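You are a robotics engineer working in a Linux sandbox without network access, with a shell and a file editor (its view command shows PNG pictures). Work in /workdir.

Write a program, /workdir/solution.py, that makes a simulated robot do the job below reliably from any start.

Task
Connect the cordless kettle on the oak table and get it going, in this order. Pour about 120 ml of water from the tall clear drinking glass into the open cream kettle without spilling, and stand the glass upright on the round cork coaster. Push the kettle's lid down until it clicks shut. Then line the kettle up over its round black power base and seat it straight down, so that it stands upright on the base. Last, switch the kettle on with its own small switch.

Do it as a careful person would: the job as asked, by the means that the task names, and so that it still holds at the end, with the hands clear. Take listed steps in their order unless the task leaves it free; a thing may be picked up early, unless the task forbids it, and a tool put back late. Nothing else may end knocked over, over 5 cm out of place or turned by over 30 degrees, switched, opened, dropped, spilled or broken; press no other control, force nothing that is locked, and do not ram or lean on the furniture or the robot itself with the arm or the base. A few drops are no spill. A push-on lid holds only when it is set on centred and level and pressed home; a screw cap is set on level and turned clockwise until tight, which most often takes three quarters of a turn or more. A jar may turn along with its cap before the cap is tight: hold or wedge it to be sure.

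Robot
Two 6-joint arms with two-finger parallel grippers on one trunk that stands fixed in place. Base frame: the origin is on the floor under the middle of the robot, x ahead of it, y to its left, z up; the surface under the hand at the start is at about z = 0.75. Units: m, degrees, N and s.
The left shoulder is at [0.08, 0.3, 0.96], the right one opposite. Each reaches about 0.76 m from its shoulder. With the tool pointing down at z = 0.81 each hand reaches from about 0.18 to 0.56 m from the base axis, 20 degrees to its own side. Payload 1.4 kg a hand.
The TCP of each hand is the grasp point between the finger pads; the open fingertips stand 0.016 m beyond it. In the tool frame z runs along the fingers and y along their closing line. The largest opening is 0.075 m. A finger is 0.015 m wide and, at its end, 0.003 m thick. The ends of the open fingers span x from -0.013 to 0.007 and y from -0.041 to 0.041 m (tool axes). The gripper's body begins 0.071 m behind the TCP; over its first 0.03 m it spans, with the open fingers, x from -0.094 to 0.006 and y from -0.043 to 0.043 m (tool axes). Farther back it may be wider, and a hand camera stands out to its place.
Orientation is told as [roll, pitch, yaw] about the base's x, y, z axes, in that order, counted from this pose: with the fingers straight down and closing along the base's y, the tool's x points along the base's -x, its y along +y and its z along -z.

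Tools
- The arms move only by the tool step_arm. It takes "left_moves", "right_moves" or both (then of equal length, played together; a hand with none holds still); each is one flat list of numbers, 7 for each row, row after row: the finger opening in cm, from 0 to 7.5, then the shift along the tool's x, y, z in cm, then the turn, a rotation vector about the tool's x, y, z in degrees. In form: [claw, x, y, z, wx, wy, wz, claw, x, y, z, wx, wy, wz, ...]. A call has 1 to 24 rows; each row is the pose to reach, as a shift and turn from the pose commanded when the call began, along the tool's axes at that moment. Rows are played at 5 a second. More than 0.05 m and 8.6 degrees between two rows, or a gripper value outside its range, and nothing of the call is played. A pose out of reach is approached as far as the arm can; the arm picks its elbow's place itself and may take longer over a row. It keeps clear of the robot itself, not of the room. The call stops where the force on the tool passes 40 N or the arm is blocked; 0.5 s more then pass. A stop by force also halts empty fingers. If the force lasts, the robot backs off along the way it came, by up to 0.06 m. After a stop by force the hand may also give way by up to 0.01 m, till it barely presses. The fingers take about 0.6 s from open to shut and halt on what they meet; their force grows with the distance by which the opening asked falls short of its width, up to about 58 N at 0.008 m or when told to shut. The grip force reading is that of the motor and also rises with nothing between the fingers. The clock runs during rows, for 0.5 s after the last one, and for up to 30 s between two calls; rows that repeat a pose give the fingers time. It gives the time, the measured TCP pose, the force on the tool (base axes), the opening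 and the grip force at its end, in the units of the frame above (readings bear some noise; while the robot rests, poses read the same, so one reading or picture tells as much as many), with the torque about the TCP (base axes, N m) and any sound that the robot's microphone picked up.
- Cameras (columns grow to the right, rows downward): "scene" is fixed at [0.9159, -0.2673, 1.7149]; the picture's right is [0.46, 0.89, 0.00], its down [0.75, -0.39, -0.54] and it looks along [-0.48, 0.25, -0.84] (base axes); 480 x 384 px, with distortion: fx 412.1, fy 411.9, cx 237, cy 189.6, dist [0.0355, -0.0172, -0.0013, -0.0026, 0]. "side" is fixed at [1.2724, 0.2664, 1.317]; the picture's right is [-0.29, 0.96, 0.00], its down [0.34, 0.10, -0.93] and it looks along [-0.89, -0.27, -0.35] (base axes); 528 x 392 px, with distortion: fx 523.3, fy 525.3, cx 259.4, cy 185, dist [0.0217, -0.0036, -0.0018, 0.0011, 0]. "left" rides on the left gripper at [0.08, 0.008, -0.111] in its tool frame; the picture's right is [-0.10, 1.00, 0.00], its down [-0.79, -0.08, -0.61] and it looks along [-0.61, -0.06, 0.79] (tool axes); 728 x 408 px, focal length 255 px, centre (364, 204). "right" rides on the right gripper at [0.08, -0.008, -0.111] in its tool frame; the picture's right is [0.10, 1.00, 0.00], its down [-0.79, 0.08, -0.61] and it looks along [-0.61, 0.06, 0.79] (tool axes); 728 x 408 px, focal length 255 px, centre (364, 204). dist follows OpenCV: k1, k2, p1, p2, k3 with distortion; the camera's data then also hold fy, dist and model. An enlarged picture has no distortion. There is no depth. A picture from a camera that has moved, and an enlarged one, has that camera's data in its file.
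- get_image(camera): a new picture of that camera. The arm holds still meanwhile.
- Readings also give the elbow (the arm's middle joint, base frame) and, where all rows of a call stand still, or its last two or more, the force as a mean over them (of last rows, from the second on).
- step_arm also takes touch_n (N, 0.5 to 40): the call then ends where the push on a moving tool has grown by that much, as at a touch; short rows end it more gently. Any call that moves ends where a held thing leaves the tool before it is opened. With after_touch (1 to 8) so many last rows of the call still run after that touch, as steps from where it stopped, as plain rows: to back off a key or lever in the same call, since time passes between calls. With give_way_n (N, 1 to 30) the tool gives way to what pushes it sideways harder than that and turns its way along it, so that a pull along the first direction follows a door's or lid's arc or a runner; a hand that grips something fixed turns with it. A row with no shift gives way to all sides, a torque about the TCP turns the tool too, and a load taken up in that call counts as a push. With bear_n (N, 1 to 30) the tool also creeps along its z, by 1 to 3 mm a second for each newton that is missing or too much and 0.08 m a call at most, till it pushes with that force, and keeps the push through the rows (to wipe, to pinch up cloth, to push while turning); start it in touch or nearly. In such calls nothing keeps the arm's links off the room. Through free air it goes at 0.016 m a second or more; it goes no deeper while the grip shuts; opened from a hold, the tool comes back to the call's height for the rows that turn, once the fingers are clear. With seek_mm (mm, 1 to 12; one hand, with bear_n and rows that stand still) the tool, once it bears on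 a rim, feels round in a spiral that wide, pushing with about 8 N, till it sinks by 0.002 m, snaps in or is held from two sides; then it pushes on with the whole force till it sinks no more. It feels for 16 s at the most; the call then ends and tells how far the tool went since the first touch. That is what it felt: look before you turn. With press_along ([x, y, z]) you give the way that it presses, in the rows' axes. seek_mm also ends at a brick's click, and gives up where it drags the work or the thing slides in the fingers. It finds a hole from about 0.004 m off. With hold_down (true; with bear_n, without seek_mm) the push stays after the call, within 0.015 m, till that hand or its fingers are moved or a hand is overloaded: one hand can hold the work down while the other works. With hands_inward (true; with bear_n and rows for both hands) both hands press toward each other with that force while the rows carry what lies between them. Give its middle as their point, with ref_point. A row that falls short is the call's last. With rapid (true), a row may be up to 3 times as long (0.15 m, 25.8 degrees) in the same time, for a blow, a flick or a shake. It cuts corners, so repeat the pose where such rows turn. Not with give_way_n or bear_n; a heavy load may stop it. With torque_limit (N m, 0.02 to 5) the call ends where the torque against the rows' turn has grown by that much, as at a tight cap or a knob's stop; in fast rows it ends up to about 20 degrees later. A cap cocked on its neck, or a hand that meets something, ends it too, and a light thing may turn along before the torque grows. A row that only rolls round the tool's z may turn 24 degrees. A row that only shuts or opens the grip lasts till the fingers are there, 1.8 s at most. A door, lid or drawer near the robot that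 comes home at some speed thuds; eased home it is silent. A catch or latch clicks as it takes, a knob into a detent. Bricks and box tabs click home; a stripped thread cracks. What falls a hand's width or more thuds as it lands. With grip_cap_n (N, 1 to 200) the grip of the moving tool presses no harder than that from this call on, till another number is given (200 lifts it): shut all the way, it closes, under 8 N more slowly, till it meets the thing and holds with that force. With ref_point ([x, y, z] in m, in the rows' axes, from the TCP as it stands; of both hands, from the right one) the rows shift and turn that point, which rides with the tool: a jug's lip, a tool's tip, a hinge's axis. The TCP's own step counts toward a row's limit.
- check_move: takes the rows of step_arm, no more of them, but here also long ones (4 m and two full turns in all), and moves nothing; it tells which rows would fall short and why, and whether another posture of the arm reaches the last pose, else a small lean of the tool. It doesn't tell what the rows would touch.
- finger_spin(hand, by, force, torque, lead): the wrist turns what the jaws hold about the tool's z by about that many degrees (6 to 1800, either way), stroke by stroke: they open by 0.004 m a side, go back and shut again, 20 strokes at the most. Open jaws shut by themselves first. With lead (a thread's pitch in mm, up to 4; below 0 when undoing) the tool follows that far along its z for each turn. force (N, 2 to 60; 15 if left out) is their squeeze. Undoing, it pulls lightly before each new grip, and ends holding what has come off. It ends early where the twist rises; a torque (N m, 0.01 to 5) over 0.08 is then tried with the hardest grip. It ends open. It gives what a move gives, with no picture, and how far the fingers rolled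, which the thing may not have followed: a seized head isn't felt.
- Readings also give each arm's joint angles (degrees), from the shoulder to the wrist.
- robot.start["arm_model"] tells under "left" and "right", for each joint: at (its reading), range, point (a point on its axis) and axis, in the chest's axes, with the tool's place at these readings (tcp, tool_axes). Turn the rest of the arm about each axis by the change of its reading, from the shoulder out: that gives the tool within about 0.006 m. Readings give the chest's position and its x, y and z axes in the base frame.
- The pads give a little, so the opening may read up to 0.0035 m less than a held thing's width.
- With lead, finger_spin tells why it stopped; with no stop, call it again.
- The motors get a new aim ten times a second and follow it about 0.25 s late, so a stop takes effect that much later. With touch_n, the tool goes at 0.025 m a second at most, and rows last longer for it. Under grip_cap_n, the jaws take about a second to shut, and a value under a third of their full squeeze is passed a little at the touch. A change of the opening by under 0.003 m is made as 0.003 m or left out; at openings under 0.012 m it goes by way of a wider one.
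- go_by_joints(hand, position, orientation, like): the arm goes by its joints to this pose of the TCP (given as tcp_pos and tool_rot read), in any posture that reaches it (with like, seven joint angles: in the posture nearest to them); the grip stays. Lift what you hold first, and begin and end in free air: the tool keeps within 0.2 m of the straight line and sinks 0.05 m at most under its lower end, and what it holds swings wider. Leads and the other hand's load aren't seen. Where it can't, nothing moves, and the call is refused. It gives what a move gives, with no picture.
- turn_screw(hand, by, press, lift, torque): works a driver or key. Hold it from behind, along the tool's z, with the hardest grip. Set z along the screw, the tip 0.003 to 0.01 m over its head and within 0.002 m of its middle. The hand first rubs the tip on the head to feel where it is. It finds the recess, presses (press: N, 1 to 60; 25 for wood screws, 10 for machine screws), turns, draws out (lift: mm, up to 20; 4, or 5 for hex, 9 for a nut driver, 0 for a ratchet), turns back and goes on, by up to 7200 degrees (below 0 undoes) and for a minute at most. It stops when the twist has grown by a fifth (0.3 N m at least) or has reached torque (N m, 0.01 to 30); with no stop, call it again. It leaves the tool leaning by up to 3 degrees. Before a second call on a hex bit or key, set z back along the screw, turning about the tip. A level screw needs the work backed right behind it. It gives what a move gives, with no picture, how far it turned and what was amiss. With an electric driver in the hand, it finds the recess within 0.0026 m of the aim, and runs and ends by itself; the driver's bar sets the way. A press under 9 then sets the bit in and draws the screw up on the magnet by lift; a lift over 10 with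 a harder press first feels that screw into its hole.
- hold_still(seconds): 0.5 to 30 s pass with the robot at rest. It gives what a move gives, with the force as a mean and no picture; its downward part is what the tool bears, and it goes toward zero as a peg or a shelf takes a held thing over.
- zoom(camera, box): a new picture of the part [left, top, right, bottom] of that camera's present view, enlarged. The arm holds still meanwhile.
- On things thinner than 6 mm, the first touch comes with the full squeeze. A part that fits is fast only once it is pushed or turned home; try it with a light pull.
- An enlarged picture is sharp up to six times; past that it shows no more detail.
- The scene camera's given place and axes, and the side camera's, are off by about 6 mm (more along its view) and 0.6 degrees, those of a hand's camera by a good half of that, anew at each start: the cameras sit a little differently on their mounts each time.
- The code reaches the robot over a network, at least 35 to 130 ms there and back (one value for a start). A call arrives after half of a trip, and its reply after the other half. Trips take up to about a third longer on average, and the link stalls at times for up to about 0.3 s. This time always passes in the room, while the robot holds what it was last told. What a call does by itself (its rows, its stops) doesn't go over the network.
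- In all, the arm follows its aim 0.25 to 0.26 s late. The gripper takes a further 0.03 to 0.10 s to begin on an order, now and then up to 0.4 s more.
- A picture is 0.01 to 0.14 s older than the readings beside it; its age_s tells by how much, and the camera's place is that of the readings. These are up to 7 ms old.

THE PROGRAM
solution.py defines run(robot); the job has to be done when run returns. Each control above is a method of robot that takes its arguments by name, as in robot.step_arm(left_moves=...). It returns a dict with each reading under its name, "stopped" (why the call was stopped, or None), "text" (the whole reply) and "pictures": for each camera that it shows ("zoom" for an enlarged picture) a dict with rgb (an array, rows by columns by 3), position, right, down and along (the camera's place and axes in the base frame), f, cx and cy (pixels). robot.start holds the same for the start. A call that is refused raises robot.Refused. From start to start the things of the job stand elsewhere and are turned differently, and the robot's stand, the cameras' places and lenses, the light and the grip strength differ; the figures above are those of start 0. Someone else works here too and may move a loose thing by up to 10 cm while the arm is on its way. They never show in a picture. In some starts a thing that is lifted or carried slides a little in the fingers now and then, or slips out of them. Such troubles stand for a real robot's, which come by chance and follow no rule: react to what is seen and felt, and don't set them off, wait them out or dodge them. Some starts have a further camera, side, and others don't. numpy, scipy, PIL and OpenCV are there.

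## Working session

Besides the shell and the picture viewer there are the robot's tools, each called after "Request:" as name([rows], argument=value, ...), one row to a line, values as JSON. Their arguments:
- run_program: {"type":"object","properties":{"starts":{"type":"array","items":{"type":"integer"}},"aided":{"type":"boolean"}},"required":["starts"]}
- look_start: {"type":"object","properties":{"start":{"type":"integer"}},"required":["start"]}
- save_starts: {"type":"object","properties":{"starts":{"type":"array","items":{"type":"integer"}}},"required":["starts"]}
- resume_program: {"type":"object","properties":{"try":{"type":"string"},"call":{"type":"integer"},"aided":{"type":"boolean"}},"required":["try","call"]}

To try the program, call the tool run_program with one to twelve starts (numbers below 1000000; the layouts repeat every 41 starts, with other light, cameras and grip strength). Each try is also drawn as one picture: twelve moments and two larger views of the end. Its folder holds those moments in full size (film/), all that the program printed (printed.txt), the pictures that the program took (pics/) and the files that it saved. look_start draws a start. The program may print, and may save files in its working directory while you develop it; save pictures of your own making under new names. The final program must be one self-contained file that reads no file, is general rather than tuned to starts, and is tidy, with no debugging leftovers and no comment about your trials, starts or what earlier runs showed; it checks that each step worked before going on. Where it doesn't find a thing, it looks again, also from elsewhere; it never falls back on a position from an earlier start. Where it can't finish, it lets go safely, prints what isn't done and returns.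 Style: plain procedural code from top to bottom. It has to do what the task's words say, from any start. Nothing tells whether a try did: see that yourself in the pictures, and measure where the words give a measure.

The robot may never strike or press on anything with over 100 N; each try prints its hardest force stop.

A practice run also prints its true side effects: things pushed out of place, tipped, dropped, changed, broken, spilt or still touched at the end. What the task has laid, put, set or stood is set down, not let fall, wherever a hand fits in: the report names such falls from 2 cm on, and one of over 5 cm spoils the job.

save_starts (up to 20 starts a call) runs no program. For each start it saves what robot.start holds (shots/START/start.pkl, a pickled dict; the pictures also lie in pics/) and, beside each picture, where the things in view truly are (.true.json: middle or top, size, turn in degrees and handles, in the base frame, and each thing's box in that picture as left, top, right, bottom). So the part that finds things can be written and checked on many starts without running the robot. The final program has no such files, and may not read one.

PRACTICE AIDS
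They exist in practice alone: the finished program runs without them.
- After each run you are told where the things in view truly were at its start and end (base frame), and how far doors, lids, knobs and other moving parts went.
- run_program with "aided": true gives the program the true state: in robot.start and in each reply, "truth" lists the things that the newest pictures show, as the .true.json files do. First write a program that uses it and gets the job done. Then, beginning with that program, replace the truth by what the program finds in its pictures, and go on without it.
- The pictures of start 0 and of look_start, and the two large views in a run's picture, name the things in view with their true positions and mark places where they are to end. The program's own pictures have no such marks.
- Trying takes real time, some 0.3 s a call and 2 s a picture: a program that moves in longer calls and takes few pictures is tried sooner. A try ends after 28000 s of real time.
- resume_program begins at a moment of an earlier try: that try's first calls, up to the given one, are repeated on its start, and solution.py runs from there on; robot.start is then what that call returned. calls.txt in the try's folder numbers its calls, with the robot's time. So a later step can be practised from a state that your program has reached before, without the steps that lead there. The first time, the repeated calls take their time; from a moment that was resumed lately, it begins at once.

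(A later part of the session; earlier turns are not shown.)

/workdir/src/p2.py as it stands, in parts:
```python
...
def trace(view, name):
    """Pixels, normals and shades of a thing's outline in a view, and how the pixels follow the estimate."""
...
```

```bash
cd /workdir; cat src/p3.py src/p4.py
```

```text
# ---------------------------------------------------------------- clearance

BULK = {"glass": (GLASS_RADIUS, GLASS_HEIGHT), "coaster": (0.05, COASTER_HEIGHT),
        "base": (0.091, BASE_RIM), "bowl": (0.046, 0.095)}
CENTRE = {"glass": (0, 0, 0.06), "kettle": (0.01, 0, 0.09)}
SHELL = {"glass": rings(*[(GLASS_RADIUS, z) for z in np.linspace(0, GLASS_HEIGHT, 7)], count=8),
         "kettle": np.vstack([rings((0.079, 0), (0.076, 0.06), (0.069, 0.12), (0.061, 0.196), count=14),
                              HANDLE_PATH + [HANDLE_RADIUS, 0, 0], [(-0.076, 0, 0.19)],
                              place(SWITCH, np.array([(0.014, -0.012, 0), (0.014, 0.012, 0)]))])}


def from_cylinder(points, radius, low, high):
    out = np.hypot(points[..., 0], points[..., 1]) - radius
    over = np.maximum(low - points[..., 2], points[..., 2] - high)
    return np.hypot(np.maximum(out, 0), np.maximum(over, 0)) + np.minimum(np.maximum(out, over), 0)


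def from_segment(points, a, b):
    a, b = np.array(a), np.array(b)
    share = np.clip((points - a) @ (b - a) / np.sum((b - a) ** 2), 0, 1)
    return np.linalg.norm(points - a - share[..., None] * (b - a), axis=-1)


def from_thing(name, T, points):
    points = place(inv(T), points)
    if name != "kettle":
        return from_cylinder(points, BULK[name][0], 0, BULK[name][1])
    on_lid = place(inv(lid_pose(now["lid"])), points)
    gaps = [from_cylinder(points, np.interp(points[..., 2], [0.03, 0.196], [0.078, 0.06]), 0, KETTLE_HEIGHT),
            from_segment(points, (-0.05, 0, 0.183), (-0.064, 0, 0.188)) - 0.012,
            from_segment(points, SWITCH[:3, 3] * [0.6, 0.6, 1], SWITCH[:3, 3]) - 0.013,
            np.maximum(from_cylinder(on_lid, 0.0585, 0.192, 0.204), -0.042 - on_lid[..., 0]),
            from_cylinder(on_lid + [0.011, 0, 0], 0.013, 0.2, 0.226)]
    bends = HANDLE_PATH[[0, 2, 4, 5, 7, 9]]
    return np.min(gaps + [from_segment(points, a, b) - HANDLE_RADIUS for a, b in zip(bends, bends[1:])], 0)


def from_arm(hand, q, points):
    _, elbow, wrist, tool = [stand(hand) @ T for T in links(hand, q)]
    hub, palm, camera = place(tool, np.array([(-0.0442, 0, -0.1664), (-0.0442, 0, -0.07), (0.087, 0, -0.119)]))
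    shoulder, elbow, wrist, tool = [T[:3, 3] for T in (arm_root(hand), elbow, wrist, tool)]
    limbs = [(shoulder, elbow, 0.055), (elbow, wrist, 0.05), (wrist, hub, 0.06),
             (hub, palm, 0.07), (palm, tool, 0.05), (palm, camera, 0.03)]
    return np.min([from_segment(points, a, b) - radius for a, b, radius in limbs], 0)


def from_room(hand, points):
    """Distance from the trunk, the wall with its plugs, the table's crowded ends and the other arm."""
    x, y, z = np.moveaxis(points, -1, 0)
    wall, other = now["wall"], other_hand(hand)
    return np.min([np.maximum(x - 0.166, z - 0.857), np.hypot(x - 0.01, y) - 0.045,
                   from_cylinder(np.stack([x - 0.06, np.abs(y) - 0.3, z], -1), 0.064, 0.8, 0.995),
                   wall - y, from_segment(points, (0.3, wall - 0.015, 0.89), (0.8, wall - 0.015, 0.89)) - 0.03,
                   np.max([y + 0.49, z - 0.97, 0.27 - x], 0), np.max([0.7 - x, z - 0.9, 0.05 - y], 0),
                   from_arm(other, true_joints(other), points)], 0)


def other_hand(hand):
    return "left" if hand == "right" else "right"


def margin(hand, q, opening, touching=None, grip=None, weight=0.0):
    """The least room that an arm has at true joint angles, to things and to its joints' ends.

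    The fingers may touch the thing named. With a grip, the tool's pose on it, that thing rides along.
    """
    tool = tool_at(hand, q)
    centres, radii = arm_balls(hand, q)
    fingers = place(tool, np.vstack([finger_points(opening, side) for side in (-1, 1)]))
    points = np.concatenate([centres[..., 2:, :], fingers], -2)
    radii = np.r_[radii[2:], np.zeros(fingers.shape[-2])]
    gaps = [points[..., 2] - TABLE - radii]
    if grip is not None:
        points = np.concatenate([points, place(tool @ inv(grip), SHELL[touching])], -2)
        radii = np.r_[radii, np.zeros(len(SHELL[touching]))]
    gaps.append(from_room(hand, points) - radii)
    for name in now["known"]:
        if name != touching:
            gaps.append(from_thing(name, pose(name), points) - radii)
        elif grip is None:
            gaps.append(from_thing(name, pose(name), points[..., radii > 0, :]) - radii[radii > 0])
    turns = joint_room(q - joint_zeros(hand))
    if weight:
        turns = np.minimum(turns, joint_room(q - joint_zeros(hand) - weight * sag_of(hand, q, touching, grip)))
    for shunned in now["shunned"][hand]:
        turns = np.minimum(turns, np.linalg.norm(q - shunned, axis=-1) - 12 * DEG)
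    return np.minimum(np.concatenate(gaps, -1).min(-1), 0.008 + 0.2 * turns)


def sag_of(hand, q, name, grip):
    return sag_per_newton(hand, q, place(inv(grip), np.array([CENTRE[name]]))[0])


def sinkage(hand, poses, name, grip, weight):
    """How far the tool trails its aim when it carries a thing at these poses."""
    q = joints_for(hand, poses @ grip)
    lag = tool_at(hand, q - weight * sag_of(hand, q, name, grip)) - tool_at(hand, q)
    return np.linalg.norm(lag[..., :3, 3], axis=-1)


def room_at(hand, poses, *how):
    return margin(hand, joints_for(hand, poses), *how)


def supposing(name, T, plan, *arguments):
    """What a plan gives if a thing stood at T."""
    kept, now["x"] = now["x"], now["x"].copy()
    now["x"][SLOT[name]] = six_of(T)
    result = plan(*arguments)
    now["x"] = kept
    return result


def rate(hand, paths, *how):
    """A merit for each path of tool poses, which grows with its room; -1 where it is too tight."""
    room = np.concatenate([room_at(hand, part, *how) for part in np.array_split(paths, len(paths) // 100 + 1)])
    merit = np.minimum(room.min(1), 0.015) + 0.2 * np.minimum(room, 0.04).mean(1)
    return np.where(room.min(1) > 0.003, merit, -1)


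# ---------------------------------------------------------------- moving

FINGERS_DOWN = np.diag([-1.0, 1.0, -1.0])


def call(name, **arguments):
    reply = getattr(now["robot"], name)(**arguments)
    if "left_tcp_pos" in reply:
        now["reply"] = reply
    now["clicks"] += sum("heard" in words and "click" in words for words in reply["text"].splitlines())
    return reply


def read_pose(hand):
    T = at(*now["reply"][hand + "_tcp_pos"])
    T[:3, :3] = Rotation.from_euler("xyz", now["reply"][hand + "_tool_rot"], True).as_matrix() @ FINGERS_DOWN
    return T


def play(hand, aims):
    """Send commanded poses as the rows of one call."""
    first = now["aim"][hand]
    rows = [np.r_[100 * now["opening"][hand], 100 * (inv(first) @ T)[:3, 3], turn_between(first, T) / DEG]
            for T in aims]
    reply = call("step_arm", **{hand + "_moves": np.concatenate(rows).tolist()})
    now["aim"][hand] = aims[-1]
    if reply["stopped"]:
        now["aim"][hand], now["trim"][hand] = read_pose(hand), np.zeros(6)
        take_up_aim(hand)
        raise RuntimeError(f"the {hand} arm stopped: {reply['stopped']}")
    return "would meet" not in reply["text"]


def set_opening(hand, opening):
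    now["opening"][hand] = opening
    play(hand, [now["aim"][hand]])


def drive(hand, path, step=0.04, angle=8 * DEG, sag=0.0):
    """Take an arm through true joint angles, easing in and out and aiming off by its trim and sag."""
    path = np.atleast_2d(path)
    now["wanted"][hand] = path[-1]
    path = np.vstack([solve_arm(hand, now["aim"][hand]), path - joint_zeros(hand) + now["trim"][hand] - sag])
    fine = np.linspace(0, len(path) - 1, 20 * len(path))
    path = np.array([np.interp(fine, np.arange(len(path)), column) for column in path.T]).T
    poses = links(hand, path)[3]
    steps = inv(poses[:-1]) @ poses[1:]
    rows = np.r_[0, np.cumsum(np.maximum(np.linalg.norm(steps[:, :3, 3], axis=1) / step,
                                         Rotation.from_matrix(steps[:, :3, :3]).magnitude() / angle))]
    calls = int(rows[-1] / 22) + 1
    count = int(rows[-1] / calls) + 3
    speeds = np.minimum(np.minimum(np.arange(count) + 1, count - np.arange(count)), 3)
    for done in range(calls):
        marks = (done + np.cumsum(speeds) / speeds.sum()) * rows[-1] / calls
        free = play(hand, links(hand, np.array([np.interp(marks, rows, column) for column in path.T]).T)[3])
    if not free and np.linalg.norm(tool_at(hand, now["wanted"][hand]) - tool_pose(hand), axis=0)[3] > 0.02:
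        now["shunned"][hand].append(now["wanted"][hand])
        take_up_aim(hand)
        raise RuntimeError(f"the {hand} arm comes too near to the robot")


def move(hand, goal, step=0.02):
    """Take the empty hand along a straight line."""
    drive(hand, joints_for(hand, line(tool_pose(hand), goal)), step, 6 * DEG)


def learn_trim(hand):
    """From now on aim off by what the last move has fallen short; gives that shortfall at the TCP."""
    lacking = now["wanted"][hand] - true_joints(hand)
    now["trim"][hand] = now["trim"][hand] + np.clip(lacking, -2.5 * DEG, 2.5 * DEG)
    return np.linalg.norm(tool_at(hand, now["wanted"][hand])[:3, 3] - tool_pose(hand)[:3, 3])


def take_up_aim(hand):
    """Make sure that the pose which the robot holds as commanded is the one that is noted here."""
    T, q, held = read_pose(hand), read_joints(hand), now["held"]
    if holds(hand) and still_held():
        T = links(hand, np.clip(q - held["weight"] * sag_of(hand, q, held["name"], held["grip"]), LOWEST, HIGHEST))[3]
    turns = Rotation.from_matrix(T[:3, :3] @ FINGERS_DOWN).as_euler("xyz", True)
    call("go_by_joints", hand=hand, position=T[:3, 3].tolist(), orientation=turns.tolist(),
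         like=list(now["reply"][hand + "_joint angles"]))
    now["aim"][hand] = T


def route(hand, nodes):
    """The cheapest way by straight joint moves from the first node to the second; tight spots cost dearly."""
    opening = max(now["opening"][hand], read_opening(hand))
    room = margin(hand, nodes, opening)
    least = min(0.015, room[:2].min() - 0.003)
    nodes = nodes[room >= least]
    a, b = np.triu_indices(len(nodes), 1)
    shares = np.linspace(0, 1, 18)[:, None]
    between = nodes[a, None] + shares * (nodes[b] - nodes[a])[:, None]
    room = np.concatenate([margin(hand, part, opening) for part in np.array_split(between, len(a) // 100 + 1)])
    lengths = np.linalg.norm((nodes[b] - nodes[a]) * [1, 1, 1, 0.5, 0.5, 0.3], axis=1)
    costs = np.zeros((len(nodes), len(nodes)))
    costs[a, b] = (room.min(1) >= least) * (0.1 + lengths * (1 + np.mean((0.04 / np.maximum(room, 0.008)) ** 2, 1)))
    next_node = dijkstra(costs, directed=False, indices=1, return_predecessors=True)[1]
    order = [0]
    while order[-1] > 1 or len(order) == 1:
        order.append(next_node[order[-1]])
    return nodes[order[1:]] if order[-1] == 1 else None


def travel(hand, goal, opening, toward=None):
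    """Take the empty hand to a pose by a free way. On the way toward a thing, it stops short to look at that."""
    for _ in range(2):
        present, wanted = [margin(hand, true_joints(hand), width) for width in (read_opening(hand), opening)]
        if present < 0.002 or wanted < min(0.01, present - 0.002):
            back_off(hand, opening)
    now["opening"][hand], now["trim"][hand] = opening, np.zeros(6)
    ends = np.array([tool_pose(hand), goal])
    nearby = [at(z=up) @ ends @ at(z=-back) for up, back in ((0, 0), (0.06, 0), (0, 0.06), (0.08, 0.06), (0.16, 0.04))]
    poses = np.concatenate(nearby + [survey_poses(hand)])
    x, y, z, heading, down = np.random.default_rng(0).uniform(
        (0.2, -0.1, 1.0, -1.6, 0.2), (0.55, 0.42, 1.25, 0.8, 1.2), (30, 5)).T
    aloft = at(x, y * HANDS[hand], z) @ pointing(heading * HANDS[hand], down)
    for nodes in (poses, np.concatenate([poses, aloft])):
        way = route(hand, joints_for(hand, nodes))
        if way is not None:
            break
    else:
        raise RuntimeError(f"the {hand} arm finds no free way")
    for start, q in zip([true_joints(hand), *way], way):
        leg = np.linspace(start, q, 30)
        near = np.linalg.norm(tool_at(hand, leg)[:, :3, 3] - goal[:3, 3], axis=1) < 0.11
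        if toward and near.any():
            drive(hand, leg[near.argmax()])
            look_again(hand, toward)
            toward = None
        drive(hand, q)
    if np.linalg.norm(read_pose(hand)[:3, 3] - now["aim"][hand][:3, 3]) > 0.02:
        take_up_aim(hand)
        drive(hand, way[-1])


def back_off(hand, opening):
    """Draw the hand some centimetres away from what it is at, to where its fingers can take this opening."""
    T = tool_pose(hand)
    level = unit(T[:3, 2] * [1, 1, 0])
    ways = [-T[:3, 2], -level, (0, 0, 1), unit([0, 0, 1] - level), unit([0, 0, 2.5] - level)]
    poses = at(*np.moveaxis(np.array(ways)[:, None] * np.linspace(0.012, 0.06, 5)[:, None], -1, 0)) @ T
    room = room_at(hand, poses, read_opening(hand))
    merit = 4 * np.minimum(room, 0.012).mean(1) + np.minimum(room[:, -1], 0.02)
    move(hand, poses[np.argmax(merit + np.minimum(room_at(hand, poses[:, -1], opening), 0.03)), -1])


def survey_poses(hand):
    """Poses above all things from which a hand's camera overlooks its side of the table."""
    spots = {"left": [(0.25, 0.29, 1.085, -20, 60), (0.22, 0.17, 1.09, -10, 56)],
             "right": [(0.25, -0.29, 1.085, 20, 60), (0.25, -0.41, 1.06, 26, 50)]}
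    return np.array([at(x, y, z) @ pointing(heading * DEG, down * DEG) for x, y, z, heading, down in spots[hand]])


def rise(hand):
    """Lift a hand straight up from where it starts, tipping it no more than its wrist needs."""
    T = tool_pose(hand)
    for height in (T[2, 3] + 0.07, 1.02):
        poses = at(*T[:2, 3], height) @ pointing(0, np.arange(90, 50, -3) * DEG)
        move(hand, poses[np.argmax(joint_room(joints_for(hand, poses)) > 0)], 0.04)
    take_up_aim(hand)
    drive(hand, joints_for(hand, survey_poses(hand)[0]))


# ---------------------------------------------------------------- looking

# The parts of the table in which the things are searched, as two corners each.
AREAS = {"kettle": ((0.3, -0.22), (0.72, 0.4)), "base": ((0.27, 0.08), (0.72, 0.5)),
         "coaster": ((0.33, -0.46), (0.8, 0.0)), "bowl": ((0.25, -0.5), (0.65, -0.15)),
         "glass": ((0.22, -0.45), (0.78, 0.03))}
WORK = ["kettle", "base", "coaster", "glass"]
MIDDLE = {"kettle": (0.13, 0.22), "base": (0.01, 0.16), "coaster": (0.0, 0.13), "glass": (0.09, 0.14)}


def look(camera, around=None, radius=None):
    """A new view from a camera: all that it sees, or enlarged around a point."""
    if around is None:
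        view = make_view(camera, call("get_image", camera=camera)["pictures"][camera])
        if read_opening(camera) > WIDEST - 0.001:
            take_in(dict(view, free=np.ones_like(view["free"]), maps={}), "fingers")
            view["free"] = free_of_robot(view)
        return view
    whole = dict(now["whole"][camera], joints={hand: read_joints(hand) for hand in HANDS})
    spot = place(inv(camera_pose(whole)), np.array([around]))[0]
    size = np.array(whole["rgb"].shape[1::-1])
    half = np.minimum(size * np.maximum(radius * whole["f"][0] / np.linalg.norm(spot) / size[1], 1 / 12), size / 2)
    middle = np.clip(to_pixels(whole, spot), half, size - half)
    box = np.r_[middle - half, middle + half].round().astype(int).tolist()
    return make_view(camera, call("zoom", camera=camera, box=box)["pictures"]["zoom"])


def fixed_cameras():
    return [camera for camera in ("scene", "side") if camera in now["whole"]]


def look_at(name, cameras, more=0.0):
    height, radius = MIDDLE[name]
    return [look(camera, (pose(name) @ at(z=height))[:3, 3], radius + more) for camera in cameras]


def survey(names, needed):
    """Find these things from above the table, with a second try from other places."""
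    for spot in range(2):
        for hand in HANDS:
            if not holds(hand):
                travel(hand, survey_poses(hand)[spot], WIDEST)
        views = [look(hand) for hand in HANDS] + [look("right", (0.47, -0.2, 0.82), 0.2)]
        for camera in fixed_cameras():
            views += [look(camera, (0.5, -0.22, 0.82), 0.25), look(camera, (0.5, 0.15, 0.87), 0.3)]
        near = {name: pose(name)[:2, 3] + [[-0.14], [0.14]] for name in now["known"] if spot == 0}
        names = [name for name in names if not find(name, views, *near.get(name, AREAS[name]))]
        if not names:
            break
    if set(names) & set(needed):
        raise RuntimeError("not found: " + ", ".join(names))


def know_all():
    missing = [name for name in AREAS if name not in now["known"]]
    if set(missing) & set(WORK):
        survey(missing, WORK)
        now["wall"] = max(now["wall"], pose("base")[1, 3] + 0.165)


def convincing(merits):
    """Whether two views are sure of a thing, or one is and the others do not outweigh it."""
    return sum(merit > SURE for merit in merits) > 1 or min(max(merits), sum(merits)) > SURE


def observe(name, views):
    """Update a standing thing from new views, and from more if need be; gives how far it has gone."""
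    before, views = pose(name), list(views)
    loosen(name, spread([0.0015, 0.0015, 0], [0, 0, name == "kettle"]))
    kept = snapshot()
    merits = [take_in(view, name) for view in views]
    for camera in list(HANDS) + fixed_cameras():
        if not convincing(merits) and all(view["camera"] != camera for view in views):
            views += look_at(name, [camera], 0.1)
            merits.append(take_in(views[-1], name))
    if convincing(merits) and unlike(before, pose(name)) > 0.015:
        # The thing has moved, so its old place must not be used to correct the cameras.
        T = pose(name)
        restore(kept)
        stands_at(name, T, 0.012, 5)
        merits = [take_in(view, name) for view in views]
    if not convincing(merits):
        restore(kept)
        faintly_there = min(merits) > -0.06 and max(merits) > 0
        if not find(name, views, before[:2, 3] - 0.13, before[:2, 3] + 0.13) and not faintly_there:
            raise RuntimeError(f"the {name} is not where it was")
    return unlike(before, pose(name))


def watch(hand, name, T, other_poses):
    """Bring the idle hand's camera to see a thing at T, out of the way of the other hand at the given poses."""
    target = (T @ at(z=MIDDLE[name][0]))[:3, 3]
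    x, y, z, dip = grid([0.2, 0.26, 0.32, 0.42], HANDS[hand] * np.array([-0.04, 0.03, 0.1, 0.17, 0.25]),
                        [0.98, 1.04, 1.1, 1.17], np.array([12, 18]) * DEG)
    eyes = np.c_[x, y, z][:, None]
    down = np.arctan2(z - target[2], np.hypot(target[0] - x, target[1] - y))
    poses = at(x, y, z) @ pointing(np.arctan2(target[1] - y, target[0] - x), down + dip) @ at(*-CAMERA_SPOT)
    rays = eyes + np.linspace(0.05, 0.7, 12)[:, None] * (target - eyes)
    centres, radii = arm_balls(hand, joints_for(hand, poses))
    centres, radii = np.concatenate([centres, poses[:, None, :3, 3]], 1), np.r_[radii, 0.05]
    other = other_hand(hand)
    busy = joints_for(other, np.asarray(other_poses))
    room = np.min([room_at(hand, poses, WIDEST)] + [(from_arm(other, q, centres) - radii).min(1) / 2 for q in busy], 0)
    gaps = [from_thing(thing, pose(thing), rays) for thing in {"kettle", "bowl"} & now["known"]]
    sight = np.min(gaps + [from_arm(other, busy[-1], rays)], (0, 2))
    distance = np.linalg.norm(target - eyes[:, 0], axis=1)
    merit = np.minimum(sight, 0.04) - 0.03 * np.abs(down - 38 * DEG) - 0.05 * distance
    travel(hand, poses[np.argmax(merit - 5 * np.maximum(0.025 - room, 0))], WIDEST)


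# ---------------------------------------------------------------- holding

def holds(hand):
    return now["held"] is not None and now["held"]["hand"] == hand


def look_again(hand, name):
    if observe(name, [look(hand)]) > 0.025:
        raise RuntimeError(f"the {name} has been moved")


def reach(hand, name, ways, opening):
    """Bring the tool to the last of some poses on a thing, looking at the thing from each of them."""
    travel(hand, pose(name) @ ways[0], opening, name)
    now["way_out"][hand] = inv(ways[-1]) @ ways[0]
    for way in list(ways[1:]) + [ways[-1]]:
        look_again(hand, name)
        learn_trim(hand)
        move(hand, pose(name) @ way, 0.015)


def grasp(hand, name, opening, width):
    """Shut the fingers and check by their gap that they hold the thing."""
    set_opening(hand, 0.0)
    now["held"] = {"hand": hand, "name": name, "grip": inv(pose(name)) @ tool_pose(hand), "home": pose(name),
                   "opening": opening, "width": width, "weight": 0.0}
    if not still_held():
        raise RuntimeError(f"the fingers have missed the {name}")


def still_held():
    return abs(read_opening(now["held"]["hand"]) - now["held"]["width"]) < 0.006


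def follow(slide=0.001, degrees=0.5):
    """Tie the held thing to its hand in the estimate; it may have slid and turned that much between the pads."""
    hand, name, grip = [now["held"][key] for key in ("hand", "name", "grip")]
    nudges = 1e-5 * np.vstack([np.zeros(SIZE + 6), np.eye(SIZE + 6)])
    x = now["x"] + nudges[:, :SIZE]
    tools = stand(hand, x) @ links(hand, read_joints(hand) + x[:, SLOT[hand]][:, :6])[3]
    sixes = np.array([six_of(T) for T in tools @ pose_of(nudges[:, SIZE:]) @ inv(grip)])
    J = wrap(sixes[1:] - sixes[0]).T / 1e-5
    A = np.eye(SIZE)
    A[SLOT[name]] = J[:, :SIZE]
    slip = J[:, SIZE:] * spread([slide, 0.3 * slide, slide], [0.4 * degrees, degrees, 0.4 * degrees])
    now["x"] = now["x"].copy()
    now["x"][SLOT[name]] = sixes[0]
    now["P"] = A @ now["P"] @ A.T + 1e-12 * np.eye(SIZE)
    now["P"][SLOT[name], SLOT[name]] += slip @ slip.T


def observe_held(views):
    """Update from new views how the held thing lies in the hand."""
    held = now["held"]
    kept = snapshot()
    for drop, slide, degrees in ((0, 0.004, 3), (0.005, 0.012, 8), (0.035, 0.012, 8)):
        loosen(held["hand"], np.r_[np.full(6, 0.2 * DEG), np.zeros(12)])
        follow(slide, degrees)
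        now["x"][SLOT[held["name"]]][2] -= drop
        merits = [take_in(view, held["name"]) for view in views]
        if convincing(merits):
            held["grip"] = inv(pose(held["name"])) @ tool_pose(held["hand"])
            return
        restore(kept)
    raise RuntimeError(f"the {held['name']} is not seen in the hand")


def carry(poses, weights=None, step=0.03, angle=6 * DEG):
    """Take the held thing through some poses, aiming off for the weight that the arm bears at each."""
    held = now["held"]
    hand = held["hand"]
    weights = np.broadcast_to(held["weight"] if weights is None else weights, len(poses))
    q = joints_for(hand, np.asarray(poses) @ held["grip"])
    held["weight"] = weights[-1]
    drive(hand, q, step, angle, sag_of(hand, q, held["name"], held["grip"]) * weights[:, None])
    if not still_held():
        raise RuntimeError(f"the {held['name']} has slipped from the fingers")
    follow()


def upright(T):
    return at(*T[:3, 3]) @ rot(2, yaw_of(T))


def lift(height, weight):
    """Raise the held thing to an upright pose, taking up its weight bit by bit."""
    T = pose(now["held"]["name"])
    poses = np.concatenate([[T], line(T, at(z=height) @ upright(T), height / 8.5)])
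    carry(poses, weight * np.minimum(np.linspace(0.2, 1.5, len(poses)), 1), 0.012, 2.5 * DEG)


def carry_paths(start, goal):
    """Ways from one upright pose to another, straight or bowed, turning early or late, and their costs."""
    dx, dy, up, late = [a[:, None] for a in grid([0, -0.06, 0.06], [0, -0.06, 0.06], [0, 0.05, 0.12], [1, 0.5, 2])]
    t = np.linspace(0, 1, 15)[1:]
    bow, (x, y, z), shift = 4 * t * (1 - t), start[:3, 3], (goal - start)[:3, 3]
    climb = 1 - (1 - t) ** 4 if shift[2] > 0 else t ** 2
    spots = at(x + t * shift[0] + bow * dx, y + t * shift[1] + bow * dy, z + climb * shift[2] + bow * up)
    turns = rot(2, yaw_of(start) + wrap(yaw_of(goal) - yaw_of(start)) * t ** late)
    return spots @ turns, (0.02 * np.hypot(dx, dy) + 0.15 * up + 0.0003 * (late != 1))[:, 0]


def way_to(goal):
    """The best way for the held thing to an upright pose."""
    held = now["held"]
    paths, costs = carry_paths(upright(pose(held["name"])), goal)
    merits = rate(held["hand"], paths @ held["grip"], held["width"], held["name"], held["grip"], held["weight"])
    if merits.max() < 0:
        raise RuntimeError(f"there is no free way for the {held['name']}")
    return paths[np.argmax(merits - costs)]


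def set_down(goal):
    """Lower the held thing straight onto its place, until that bears all its weight."""
    held = now["held"]
    weights = held["weight"] * np.r_[np.ones(5), np.linspace(0.8, 0, 5)]
    for _ in range(6):
        height = pose(held["name"])[2, 3] - goal[2, 3]
        carry(at(z=height * np.r_[np.linspace(0.8, 0, 5), np.zeros(5)]) @ goal, weights, 0.007, 2 * DEG)
        sunk = goal[2, 3] - pose(held["name"])[2, 3]
        if sunk < 0.008:
            break
        # The arm has sagged on, so the thing is still in the air: it sits higher in the fingers than was thought.
        held["grip"] = at(z=-sunk) @ held["grip"]
        follow()


def leave(hand, T):
    now["way_out"][hand] = None
    move(hand, T)


def draw_back(hand):
    if now["way_out"][hand] is not None:
        leave(hand, tool_pose(hand) @ now["way_out"][hand])


def let_go():
    """Ease the arm, open the fingers and draw them back the way they came."""
    held = now["held"]
    hand = held["hand"]
    follow()
    now["held"], now["trim"][hand] = None, np.zeros(6)
    stands_at(held["name"], pose(held["name"]), 0.006, 4)
    drive(hand, true_joints(hand))
    set_opening(hand, held["opening"])
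    draw_back(hand)
```

```bash
cd /workdir; ls -la runs/042_start56 runs/042_start60; cat runs/042_start56/printed.txt | tail; tail -5 runs/042_start56/calls.txt | cut -c1-250; cat runs/042_start60/printed.txt | tail -20; cat dev/harness.py
```

```text
runs/042_start56:
total 1352
drwxr-xr-x   4 agent agent    4096 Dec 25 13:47 .
drwxr-xr-x 162 agent agent    4096 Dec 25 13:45 ..
-rw-r--r--   1 agent agent     677 Jan  1  1970 calls.txt
drwxr-xr-x   2 agent agent    4096 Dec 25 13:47 film
-rw-r--r--   1 agent agent 1263920 Jan  1  1970 film.png
drwxr-xr-x   2 agent agent    4096 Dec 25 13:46 pics
-rw-r--r--   1 agent agent       0 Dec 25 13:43 printed.txt
-rw-r--r--   1 agent agent   94820 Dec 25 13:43 solution.py

runs/042_start60:
total 58524
drwxr-xr-x   4 agent agent     4096 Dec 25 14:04 .
drwxr-xr-x 162 agent agent     4096 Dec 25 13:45 ..
-rw-r--r--   1 agent agent     4953 Jan  1  1970 calls.txt
drwxr-xr-x   2 agent agent     4096 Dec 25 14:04 film
-rw-r--r--   1 agent agent  1361367 Jan  1  1970 film.png
-rw-r--r--   1 agent agent 58408352 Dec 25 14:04 log.pkl
drwxr-xr-x   2 agent agent    12288 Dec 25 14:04 pics
-rw-r--r--   1 agent agent      423 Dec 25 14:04 printed.txt
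-rw-r--r--   1 agent agent    94820 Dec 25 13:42 solution.py
-rw-r--r--   1 agent agent    16553 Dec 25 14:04 trace.txt
34 55.6 s step_arm
35 59.3 s step_arm
36 63.1 s step_arm
37 63.2 s get_image
38 63.3 s zoom
Poured about 133 ml.
Trouble with switching the kettle on: the switch is out of reach.
Trouble with switching the kettle on: the switch is out of reach.
Trouble with switching the kettle on: the switch is out of reach.
Trouble with switching the kettle on: the switch is out of reach.
Trouble with switching the kettle on: the switch is out of reach.
Not done: switching the kettle on.
calls 254 sim 365.4 real 1343 cpu 79


# ======== development harness (not part of the final program)
import pickle, time, traceback, zlib
np.set_printoptions(precision=3, suppress=True, linewidth=200)
H = dict(log=[], truth={}, t0=time.time(), n=0)
TN = {'kettle': 'kettle', 'base': 'kettle base', 'coaster': 'coaster', 'glass': 'tall glass', 'bowl': 'sugar bowl'}
def note_truth(r):
    for t in r.get("truth") or []:
        H["truth"][t["name"] + ("_top" if "top" in t else "")] = dict(t, n=H['n'])
def slim(r):
    r = {k: v for k, v in r.items() if k != 'truth'}
    if r.get('pictures'):
        r['pictures'] = {c: dict(p, rgb=cv2.imencode('.png', np.asarray(p['rgb'], np.uint8))[1].tobytes()) for c, p in r['pictures'].items()}
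    return r
class Spy:
    def __init__(s, robot):
        s.r = robot; s.start = robot.start; s.Refused = robot.Refused; note_truth(robot.start)
        H['log'].append(dict(name='start', kw={}, r=slim(robot.start), truth=dict(H['truth'])))
    def __getattr__(s, name):
        def f(**kw):
            r = getattr(s.r, name)(**kw); H['n'] += 1; note_truth(r)
            H['log'].append(dict(name=name, kw=kw, r=slim(r), truth=dict(H['truth']), aim=dict(now.get('aim', {})), wanted=dict(now.get('wanted', {})),
                state={k: (now[k].copy() if hasattr(now[k], 'copy') else now[k]) for k in ('x', 'P', 'known', 'lid', 'held') if k in now} if r.get('pictures') else dict(x=now['x'].copy())))
            odd = [l for l in r['text'].split('\n') if l.startswith('heard') or 'out of reach' in l]
            if odd or r.get('stopped'): say('!!', r.get('stopped') or '', odd)
            return r
        return f
TR = []
def say(*a): TR.append('#%d %.0fs ' % (H['n'], now['reply']['time']) + ' '.join(map(str, a)))
def terr(name):
    t = H['truth'].get(TN[name])
    if t is None or name not in now['known']: return ''
    c = (pose(name) @ (at(0.0315, 0, 0.1) if name == 'kettle' else at(z=0.088 * (name == 'glass'))))[:3, 3]
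    return 'est %s y%.0f t%.1f | true err %s foot %.3f y%.0f t%.1f age %d' % (pose(name)[:3, 3], yaw_of(pose(name)) / DEG, tilt_of(pose(name)) / DEG, ((c - t['centre'])[:2] * 1000).round(), t['foot_top_z'][0], t['yaw'], t['tilt'], H['n'] - t['n'])
MER = []
def wrapf(fn, show):
    f = globals()[fn]
    def g(*a, **k):
        if fn in ('observe', 'observe_held', 'find', 'see_lid'): del MER[:]
        try: r = f(*a, **k)
        except Exception as e: say(fn, 'RAISED', repr(e)[:150], ' '.join(MER) if fn[0] == 'o' else ''); raise
        t = show(r, *a)
        if t is not None: say(fn, t)
        return r
    globals()[fn] = g
def gr(): g = now['held']['grip']; return 'grip %s down %.1f roll %.1f w %.4f' % ((g[:3, 3] * 1000).round(), -np.arcsin(g[2, 2]) / DEG, np.arcsin(g[2, 1]) / DEG, read_opening(now['held']['hand']))
wrapf('take_in', lambda r, v, n: MER.append('%s:%.2f' % (v['camera'][:2], r)) if n != 'fingers' else None)
wrapf('find', lambda r, n, *a: '%s %s %s %s' % (n, r, ' '.join(MER[-8:]), terr(n)))
wrapf('observe', lambda r, n, *a: '%s %.0fmm %s %s' % (n, r * 1000, ' '.join(MER[:5]), terr(n)))
wrapf('observe_held', lambda r, *a: '%s %s %s' % (' '.join(MER), gr(), terr(now['held']['name'])))
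wrapf('see_lid', lambda r, *a: '%.0f' % (now['lid'] / DEG))
wrapf('grasp', lambda r, h, n, *a: '%s %s %s' % (h, n, gr()))
wrapf('let_go', lambda r: '')
wrapf('learn_trim', lambda r, h: '%.0fmm %s' % (r * 1000, (now['trim'][h] / DEG).round(1)))
wrapf('water_level', lambda r, v, *a: '%s %.1f clear %.2f' % (v['camera'], r[0] * 1000, r[1]))
wrapf('tip_glass', lambda r, *a: '%s tipped %.1f predicted %.1f' % ((np.array(a) / DEG).round(1), now['tipped'] / DEG, 1000 * now['level']))
wrapf('level_in_hand', lambda r, *a: '%.1f (expected %.1f)' % (1000 * r, 1000 * a[0]))
wrapf('rim_between_fingers', lambda r, *a: 'grip %.0f clear %.2f' % (1000 * (now['held']['grip'][2, 3] + GLASS_HEIGHT - r[0]), r[1]) if r[1] > 0.12 else None)
wrapf('lamp_is_lit', lambda r: str(r))
wrapf('carry', lambda r, *a: 'W %.1f lag %.0fmm %s' % (now['held']['weight'], 1000 * np.linalg.norm(read_pose(now['held']['hand'])[:3, 3] - now['aim'][now['held']['hand']][:3, 3]), terr(now['held']['name'])))
wrapf('press_until_click', lambda r, *a: str(r))
real_run = run
def run(robot):
    try: real_run(Spy(robot))
    except Exception: traceback.print_exc(file=__import__('sys').stdout)
    finally:
        pickle.dump(H['log'], open('log.pkl', 'wb')); open('trace.txt', 'w').write('\n'.join(TR) + '\n'); print('calls', H['n'], 'sim', now['reply']['time'], 'real %.0f cpu %.0f' % (time.time() - H['t0'], time.process_time()))
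```

```bash
cd /workdir; grep -E "water_level|level_in_hand|tip_glass|rim_betw" runs/042_start60/trace.txt | cut -c1-150; echo; tail -42 runs/042_start60/trace.txt | head -24 | cut -c1-220; dmesg 2>/dev/null | tail -3; cat /sys/fs/cgroup/memory.max /sys/fs/cgroup/memory.events /sys/fs/cgroup/memory.peak 2>/dev/null; free -m
```

```text
#22 15s water_level right 78.6 clear 0.81
#60 103s water_level left 79.6 clear 0.39
#60 103s level_in_hand 79.6 (expected 78.6)
#70 126s tip_glass [123. -35.  84.] tipped 83.9 predicted 42.0
#75 132s water_level left 38.4 clear 0.28
#75 132s level_in_hand 38.4 (expected 42.0)
#85 154s tip_glass [123.  -35.   85.2] tipped 85.4 predicted 31.5
#90 160s water_level left 38.4 clear 0.31
#90 160s level_in_hand 38.4 (expected 31.5)
#100 181s tip_glass [116.  -45.   85.9] tipped 85.9 predicted 32.4
#105 186s water_level left 34.6 clear 0.41
#105 186s level_in_hand 34.6 (expected 32.4)
#115 208s tip_glass [116.  -55.   86.4] tipped 86.6 predicted 31.5
#118 213s rim_between_fingers grip 107 clear 0.19
#120 213s water_level left 34.6 clear 0.41
#120 213s level_in_hand 34.6 (expected 31.5)
#122 217s rim_between_fingers grip 111 clear 0.19
#130 235s tip_glass [123.  -55.   87.1] tipped 87.8 predicted 29.3
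#133 241s rim_between_fingers grip 113 clear 0.41
#135 241s water_level left 25.9 clear 0.26
#135 241s level_in_hand 25.9 (expected 29.3)
#139 248s rim_between_fingers grip 121 clear 0.66

#168 285s observe base 2mm ri:0.28 est [0.396 0.325 0.75 ] y-0 t0.0 | true err [-2. -2.] foot 0.750 y-166 t0.0 age 0
#170 286s observe kettle 0mm le:0.13 est [0.487 0.018 0.75 ] y94 t0.0 | true err [-1. -4.] foot 0.750 y94 t0.0 age 0
#173 288s observe kettle 2mm le:0.02 ri:0.35 est [0.485 0.019 0.75 ] y94 t0.0 | true err [-2. -4.] foot 0.750 y94 t0.0 age 0
#173 288s learn_trim 4mm [-0.3  0.9 -0.9  0.4  0.7  0.2]
#177 291s observe kettle 1mm le:0.05 ri:0.00 sc:0.24 est [0.486 0.018 0.75 ] y94 t0.0 | true err [-1. -4.] foot 0.750 y94 t0.0 age 0
#177 291s learn_trim 5mm [-0.2  0.6  0.5 -0.3  0.5 -0.2]
#179 294s observe kettle 1mm le:0.10 est [0.486 0.018 0.75 ] y94 t0.0 | true err [-2. -5.] foot 0.750 y94 t0.0 age 0
#179 294s learn_trim 0mm [-0.1  0.5  0.7 -0.4  0.2 -0.3]
#183 299s grasp left kettle grip [ 78.   2. 134.] down 51.6 roll -1.0 w 0.0202
#184 302s carry W 11.3 lag 80mm est [0.478 0.02  0.774] y94 t2.0 | true err [-1. -4.] foot 0.765 y95 t2.0 age 0
#186 302s observe_held le:0.15 ri:0.22 grip [ 79.   1. 135.] down 51.7 roll -1.3 w 0.0202 est [0.476 0.019 0.771] y95 t2.0 | true err [-3. -5.] foot 0.765 y95 t2.0 age 0
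#186 302s learn_trim 22mm [-0.2 -1.1 -1.5  1.2  0.4  0. ]
#187 308s carry W 11.3 lag 52mm est [0.395 0.322 0.81 ] y-121 t0.2 | true err [-0.  3.] foot 0.793 y-121 t5.0 age 0
#191 308s observe_held le:0.37 ri:0.26 sc:0.38 si:0.18 grip [ 78.   1. 138.] down 47.2 roll -0.7 w 0.0205 est [0.39  0.309 0.801] y-121 t4.8 | true err [-2. -2.] foot 0.793 y-121 t5.0 age 0
#191 308s observe base 0mm le:0.00 ri:0.17 sc:0.36 si:0.38 est [0.397 0.323 0.75 ] y-0 t0.0 | true err [-1. -4.] foot 0.750 y-166 t0.0 age 0
#191 308s learn_trim 7mm [ 0.3  0.1 -1.1  0.2  0.7 -0.2]
#192 312s carry W 11.3 lag 59mm est [0.395 0.326 0.801] y-124 t0.7 | true err [-2. -3.] foot 0.799 y-124 t1.0 age 0
#196 312s observe_held le:0.37 ri:0.33 sc:0.36 si:0.20 grip [ 78.   1. 138.] down 46.9 roll -0.8 w 0.0205 est [0.395 0.325 0.8  ] y-124 t0.6 | true err [-2. -3.] foot 0.799 y-124 t1.0 age 0
#196 312s observe base 0mm le:0.00 ri:0.17 sc:0.32 si:0.36 est [0.397 0.323 0.75 ] y-0 t0.0 | true err [-1. -4.] foot 0.750 y-166 t0.0 age 0
#196 312s learn_trim 3mm [ 0.3 -1.1 -0.6 -0.4  0.4  0.8]
#197 317s carry W 0.0 lag 14mm est [0.39  0.316 0.764] y-126 t2.0 | true err [-4. -4.] foot 0.766 y-126 t1.0 age 0
#201 317s observe_held le:0.44 ri:0.35 sc:0.35 si:0.29 grip [ 79.   1. 137.] down 47.7 roll -0.8 w 0.0205 est [0.394 0.318 0.767] y-126 t1.1 | true err [-2. -3.] foot 0.766 y-126 t1.0 age 0
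#201 317s observe base 0mm le:0.07 ri:0.20 sc:0.28 si:0.34 est [0.397 0.323 0.75 ] y-0 t0.0 | true err [-1. -4.] foot 0.750 y-166 t0.0 age 0
#204 323s let_go 
               total        used        free      shared  buff/cache   available
Mem:            3984         364        3257          13         607        3620
Swap:              0           0           0
```

View /workdir/runs/042_start60/film.png

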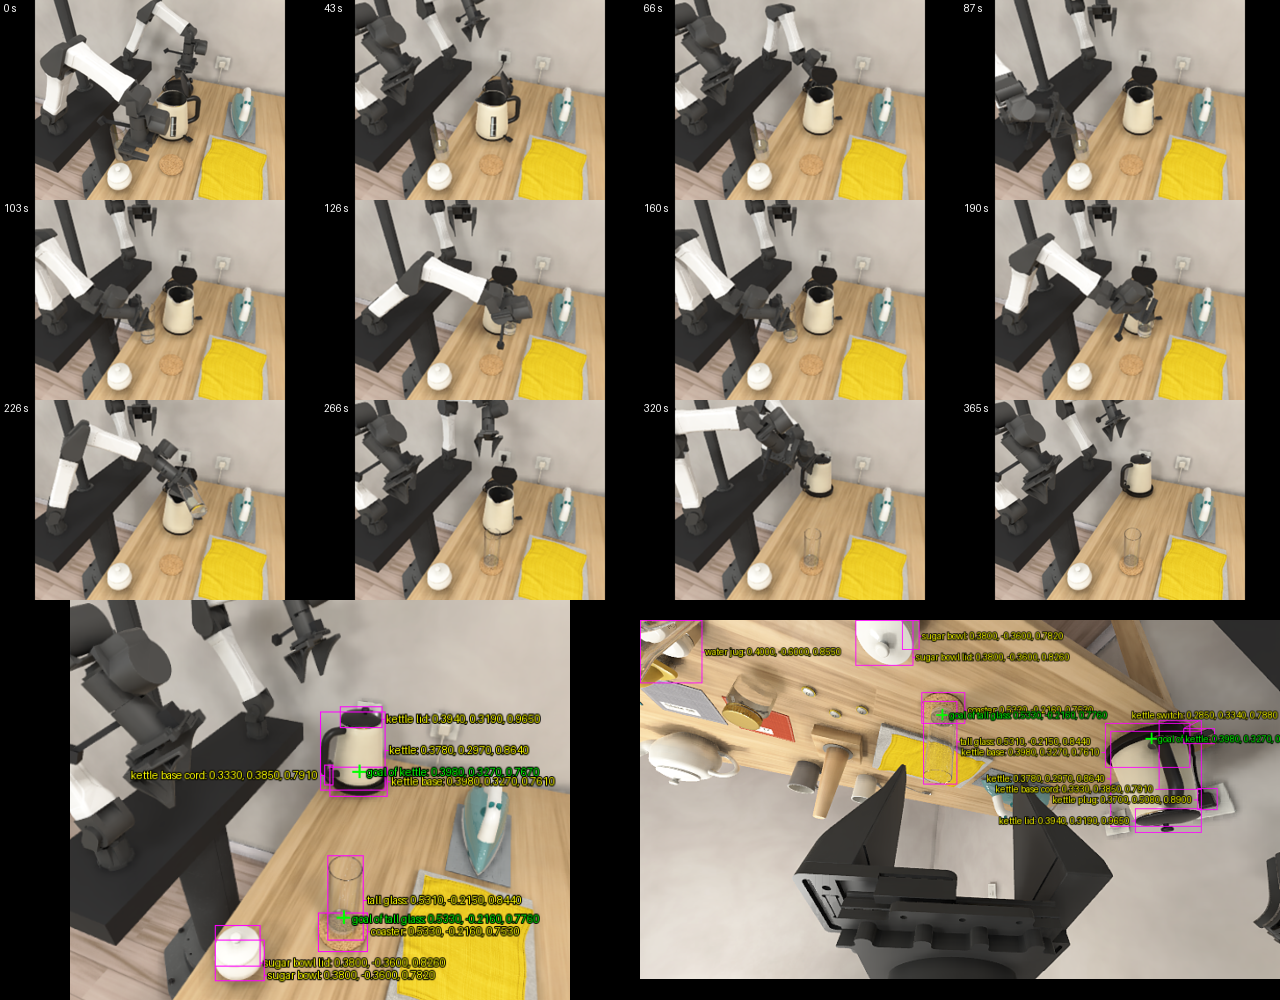

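```bash
cd /workdir; for d in runs/0{2[5-9],3,4}*; do [ -f $d/trace.txt ] || continue; python - "$d" <<'E'
import sys,re
d=sys.argv[1]; out=[]
for l in open(d+'/trace.txt'):
    m=re.search(r'level_in_hand ([\d.]+)',l)
    if m: out.append(m.group(1))
    m=re.search(r'tip_glass \[\s*([-\d.]+)\s+([-\d.]+)\s+([-\d.]+)\s*\] tipped ([\d.]+)',l)
    if m: out.append('[%d,%d>%s]'%(float(m.group(1)),float(m.group(2)),m.group(4)))
if len(out)>1:
    try: ml='%.0f'%((float(out[0])-float(out[-1]))/48.4*120)
    except: ml='?'
    print(d[5:].replace('_start',':'),ml,' '.join(out))
E
done
```

```text
027:17 119 77.7 [123,-35>84.8] 38.2 [116,-55>86.5] 29.9
027:18 121 80.2 [116,-35>84.3] 34.9 [116,-35>84.7] 34.8 [116,-35>85.2] 31.3
027:2 116 80.2 [102,-25>84.1] 40.2 [116,-45>85.8] 33.6
027:20 129 84.6 [116,-45>83.5] 40.2 [116,-45>84.4] 32.6
027:21 131 79.8 [116,-45>84.0] 53.4 [116,-55>88.3] 27.0
027:23 120 79.1 [102,-35>84.5] 36.6 [102,-35>85.8] 30.8
027:24 117 81.2 [116,-35>83.5] 38.7 [116,-55>84.7] 35.7 [123,-55>85.0] 35.9 [123,-55>85.7] 33.9
027:26 115 78.5 [116,-45>84.5] 33.3 [116,-45>84.9] 33.1 [116,-45>85.5] 32.3
027:27 116 81.0 [116,-45>84.1] 37.7 [116,-45>84.9] 34.2
027:28 116 83.0 [116,-45>83.8] 40.4 [116,-45>84.7] 36.4
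027:29 119 78.2 [123,-35>84.2] 37.5 [123,-35>85.8] 32.4 [123,-35>86.1] 30.4
027:30 119 79.0 [109,-35>84.3] 36.7 [109,-35>85.3] 31.2
029:28 115 83.7 [116,-45>83.1] 45.0 [116,-45>85.0] 37.4
029:33 133 82.9 [116,-45>83.4] 56.4 [116,-55>87.8] 29.4
029:34 120 80.6 [116,-35>84.4] 39.4 [116,-35>85.8] 32.2
029:35 123 79.7 [123,-35>84.5] 34.0 [116,-45>84.9] 34.7 [116,-45>85.5] 29.9
029:36 124 80.7 [109,-45>84.0] 37.5 [109,-45>85.1] 30.8
029:37 121 82.4 [116,-35>83.9] 40.7 [116,-35>85.0] 39.2 [116,-35>85.8] 33.5
029:39 128 83.6 [116,-45>83.4] 43.1 [116,-45>84.7] 32.1
029:4 118 80.2 [116,-45>84.3] 34.9 [116,-45>85.0] 32.8
029:6 120 79.8 [116,-45>84.3] 35.9 [116,-45>84.9] 35.1 [116,-45>86.0] 31.3
029:7 123 76.3 [116,-45>84.5] 37.6 [116,-45>86.3] 31.1 [102,-45>87.2] 26.6
029:8 123 82.5 [116,-35>83.9] 40.2 [116,-35>84.8] 38.3 [116,-35>85.6] 32.8
029:9 116 79.6 [109,-35>84.6] 33.8 [109,-35>85.1] 32.7
031:1 117 77.6 [116,-55>84.4] 37.1 [116,-55>86.1] 30.3
031:10 118 77.7 [116,-45>84.9] 34.3 [116,-45>85.8] 30.3
031:11 117 80.0 [109,-45>84.0] 35.9 [116,-45>84.8] 32.9
031:12 125 81.0 [116,-45>83.8] 42.0 [116,-55>85.7] 30.5
031:13 -1 78.8 79.3 78.6 79.3
031:15 118 79.8 [123,-35>83.9] 37.0 [123,-35>84.9] 32.4
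031:3 118 77.5 [116,-45>84.7] 37.4 [116,-45>86.4] 30.0
031:33 117 82.7 [116,-45>83.5] 38.3 [116,-45>84.2] 37.3 [116,-45>84.3] 35.7
031:35 126 79.0 [123,-35>84.1] 38.4 [116,-45>85.8] 38.3 [116,-45>87.3] 34.8 [123,-45>87.9] 28.0
031:4 119 80.2 [116,-45>84.0] 36.6 [109,-45>84.9] 32.1
031:5 124 82.4 [116,-45>83.3] 39.1 [116,-45>84.6] 40.6 [116,-55>85.7] 32.4
031:8 121 81.3 [116,-35>84.0] 40.7 [116,-35>85.7] 32.4
032:12 118 81.6 [116,-45>84.0] 41.8 [116,-45>85.6] 33.9
032:13 118 75.6 [109,-35>85.1] 36.2 [116,-45>87.2] 27.9
032:15 117 79.5 [123,-35>84.2] 36.9 [123,-35>85.1] 32.4
032:16 116 81.8 [116,-45>83.7] 36.9 [116,-35>84.1] 34.9
032:19 116 77.6 [116,-35>84.5] 36.4 [116,-35>86.0] 30.9
032:22 115 81.4 [109,-35>83.6] 36.2 [123,-35>84.6] 35.0
032:32 122 82.3 [116,-45>83.3] 54.6 [116,-55>86.2] 33.0
032:33 118 82.5 [116,-45>83.6] 39.0 [116,-45>84.6] 34.8
032:35 119 79.4 [116,-35>83.9] 37.2 [116,-35>84.7] 35.7 [116,-35>85.7] 31.3
032:38 121 79.2 [116,-45>84.3] 37.4 [116,-45>85.7] 30.5
034:40 116 83.8 [116,-45>83.7] 36.9
034:41 0 81.7 81.9 81.3 81.7 81.7
034:42 114 80.2 [116,-55>84.4] 38.3 [116,-55>85.9] 34.1
041:111 117 79.5 [123,-35>84.4] 34.0 [123,-35>84.6] 34.0 [123,-35>85.1] 32.5
041:114 124 77.6 [116,-45>84.5] 33.6 [116,-55>85.5] 27.5
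041:130 134 77.9 [116,-45>84.7] 23.9
041:139 122 82.6 [116,-35>83.7] 40.1 [116,-45>84.8] 33.5
041:147 115 77.0 [109,-45>85.2] 35.1 [109,-45>86.2] 30.5
041:164 117 78.2 [116,-45>84.2] 40.8 [116,-45>86.4] 31.0
041:46 124 80.9 [116,-35>83.8] 39.6 [116,-45>85.4] 31.0
041:52 115 79.0 [116,-45>84.3] 32.8
041:79 116 82.2 [116,-45>84.0] 37.6 [116,-45>84.6] 37.2 [116,-45>85.2] 35.6
042:41 120 81.5 [116,-45>83.8] 38.4 [116,-45>84.5] 36.9 [109,-35>84.9] 32.9
042:53 116 81.2 [116,-45>83.9] 36.2 [116,-45>84.5] 34.4
042:54 125 75.4 [123,-35>84.9] 37.3 [116,-55>87.2] 41.2 [123,-55>87.8] 25.0
042:55 123 77.5 [116,-45>84.6] 37.5 [109,-55>86.5] 35.3 [116,-55>86.9] 27.8
042:57 124 79.3 [116,-45>84.2] 36.7 [116,-45>85.2] 29.1
042:58 122 81.3 [123,-35>83.6] 46.2 [116,-45>86.4] 32.0
042:59 121 82.9 [116,-45>83.4] 34.1
042:60 133 79.6 [123,-35>83.9] 38.4 [123,-35>85.4] 38.4 [116,-45>85.9] 34.6 [116,-55>86.6] 34.6 [123,-55>87.8] 25.9
042:61 126 81.0 [116,-45>84.2] 40.9 [123,-35>85.5] 39.5 [123,-35>86.8] 30.1
042:62 119 80.9 [109,-35>84.0] 36.5 [116,-35>85.1] 33.1
042:63 120 77.2 [116,-45>84.7] 33.7 [102,-25>85.6] 28.8
```

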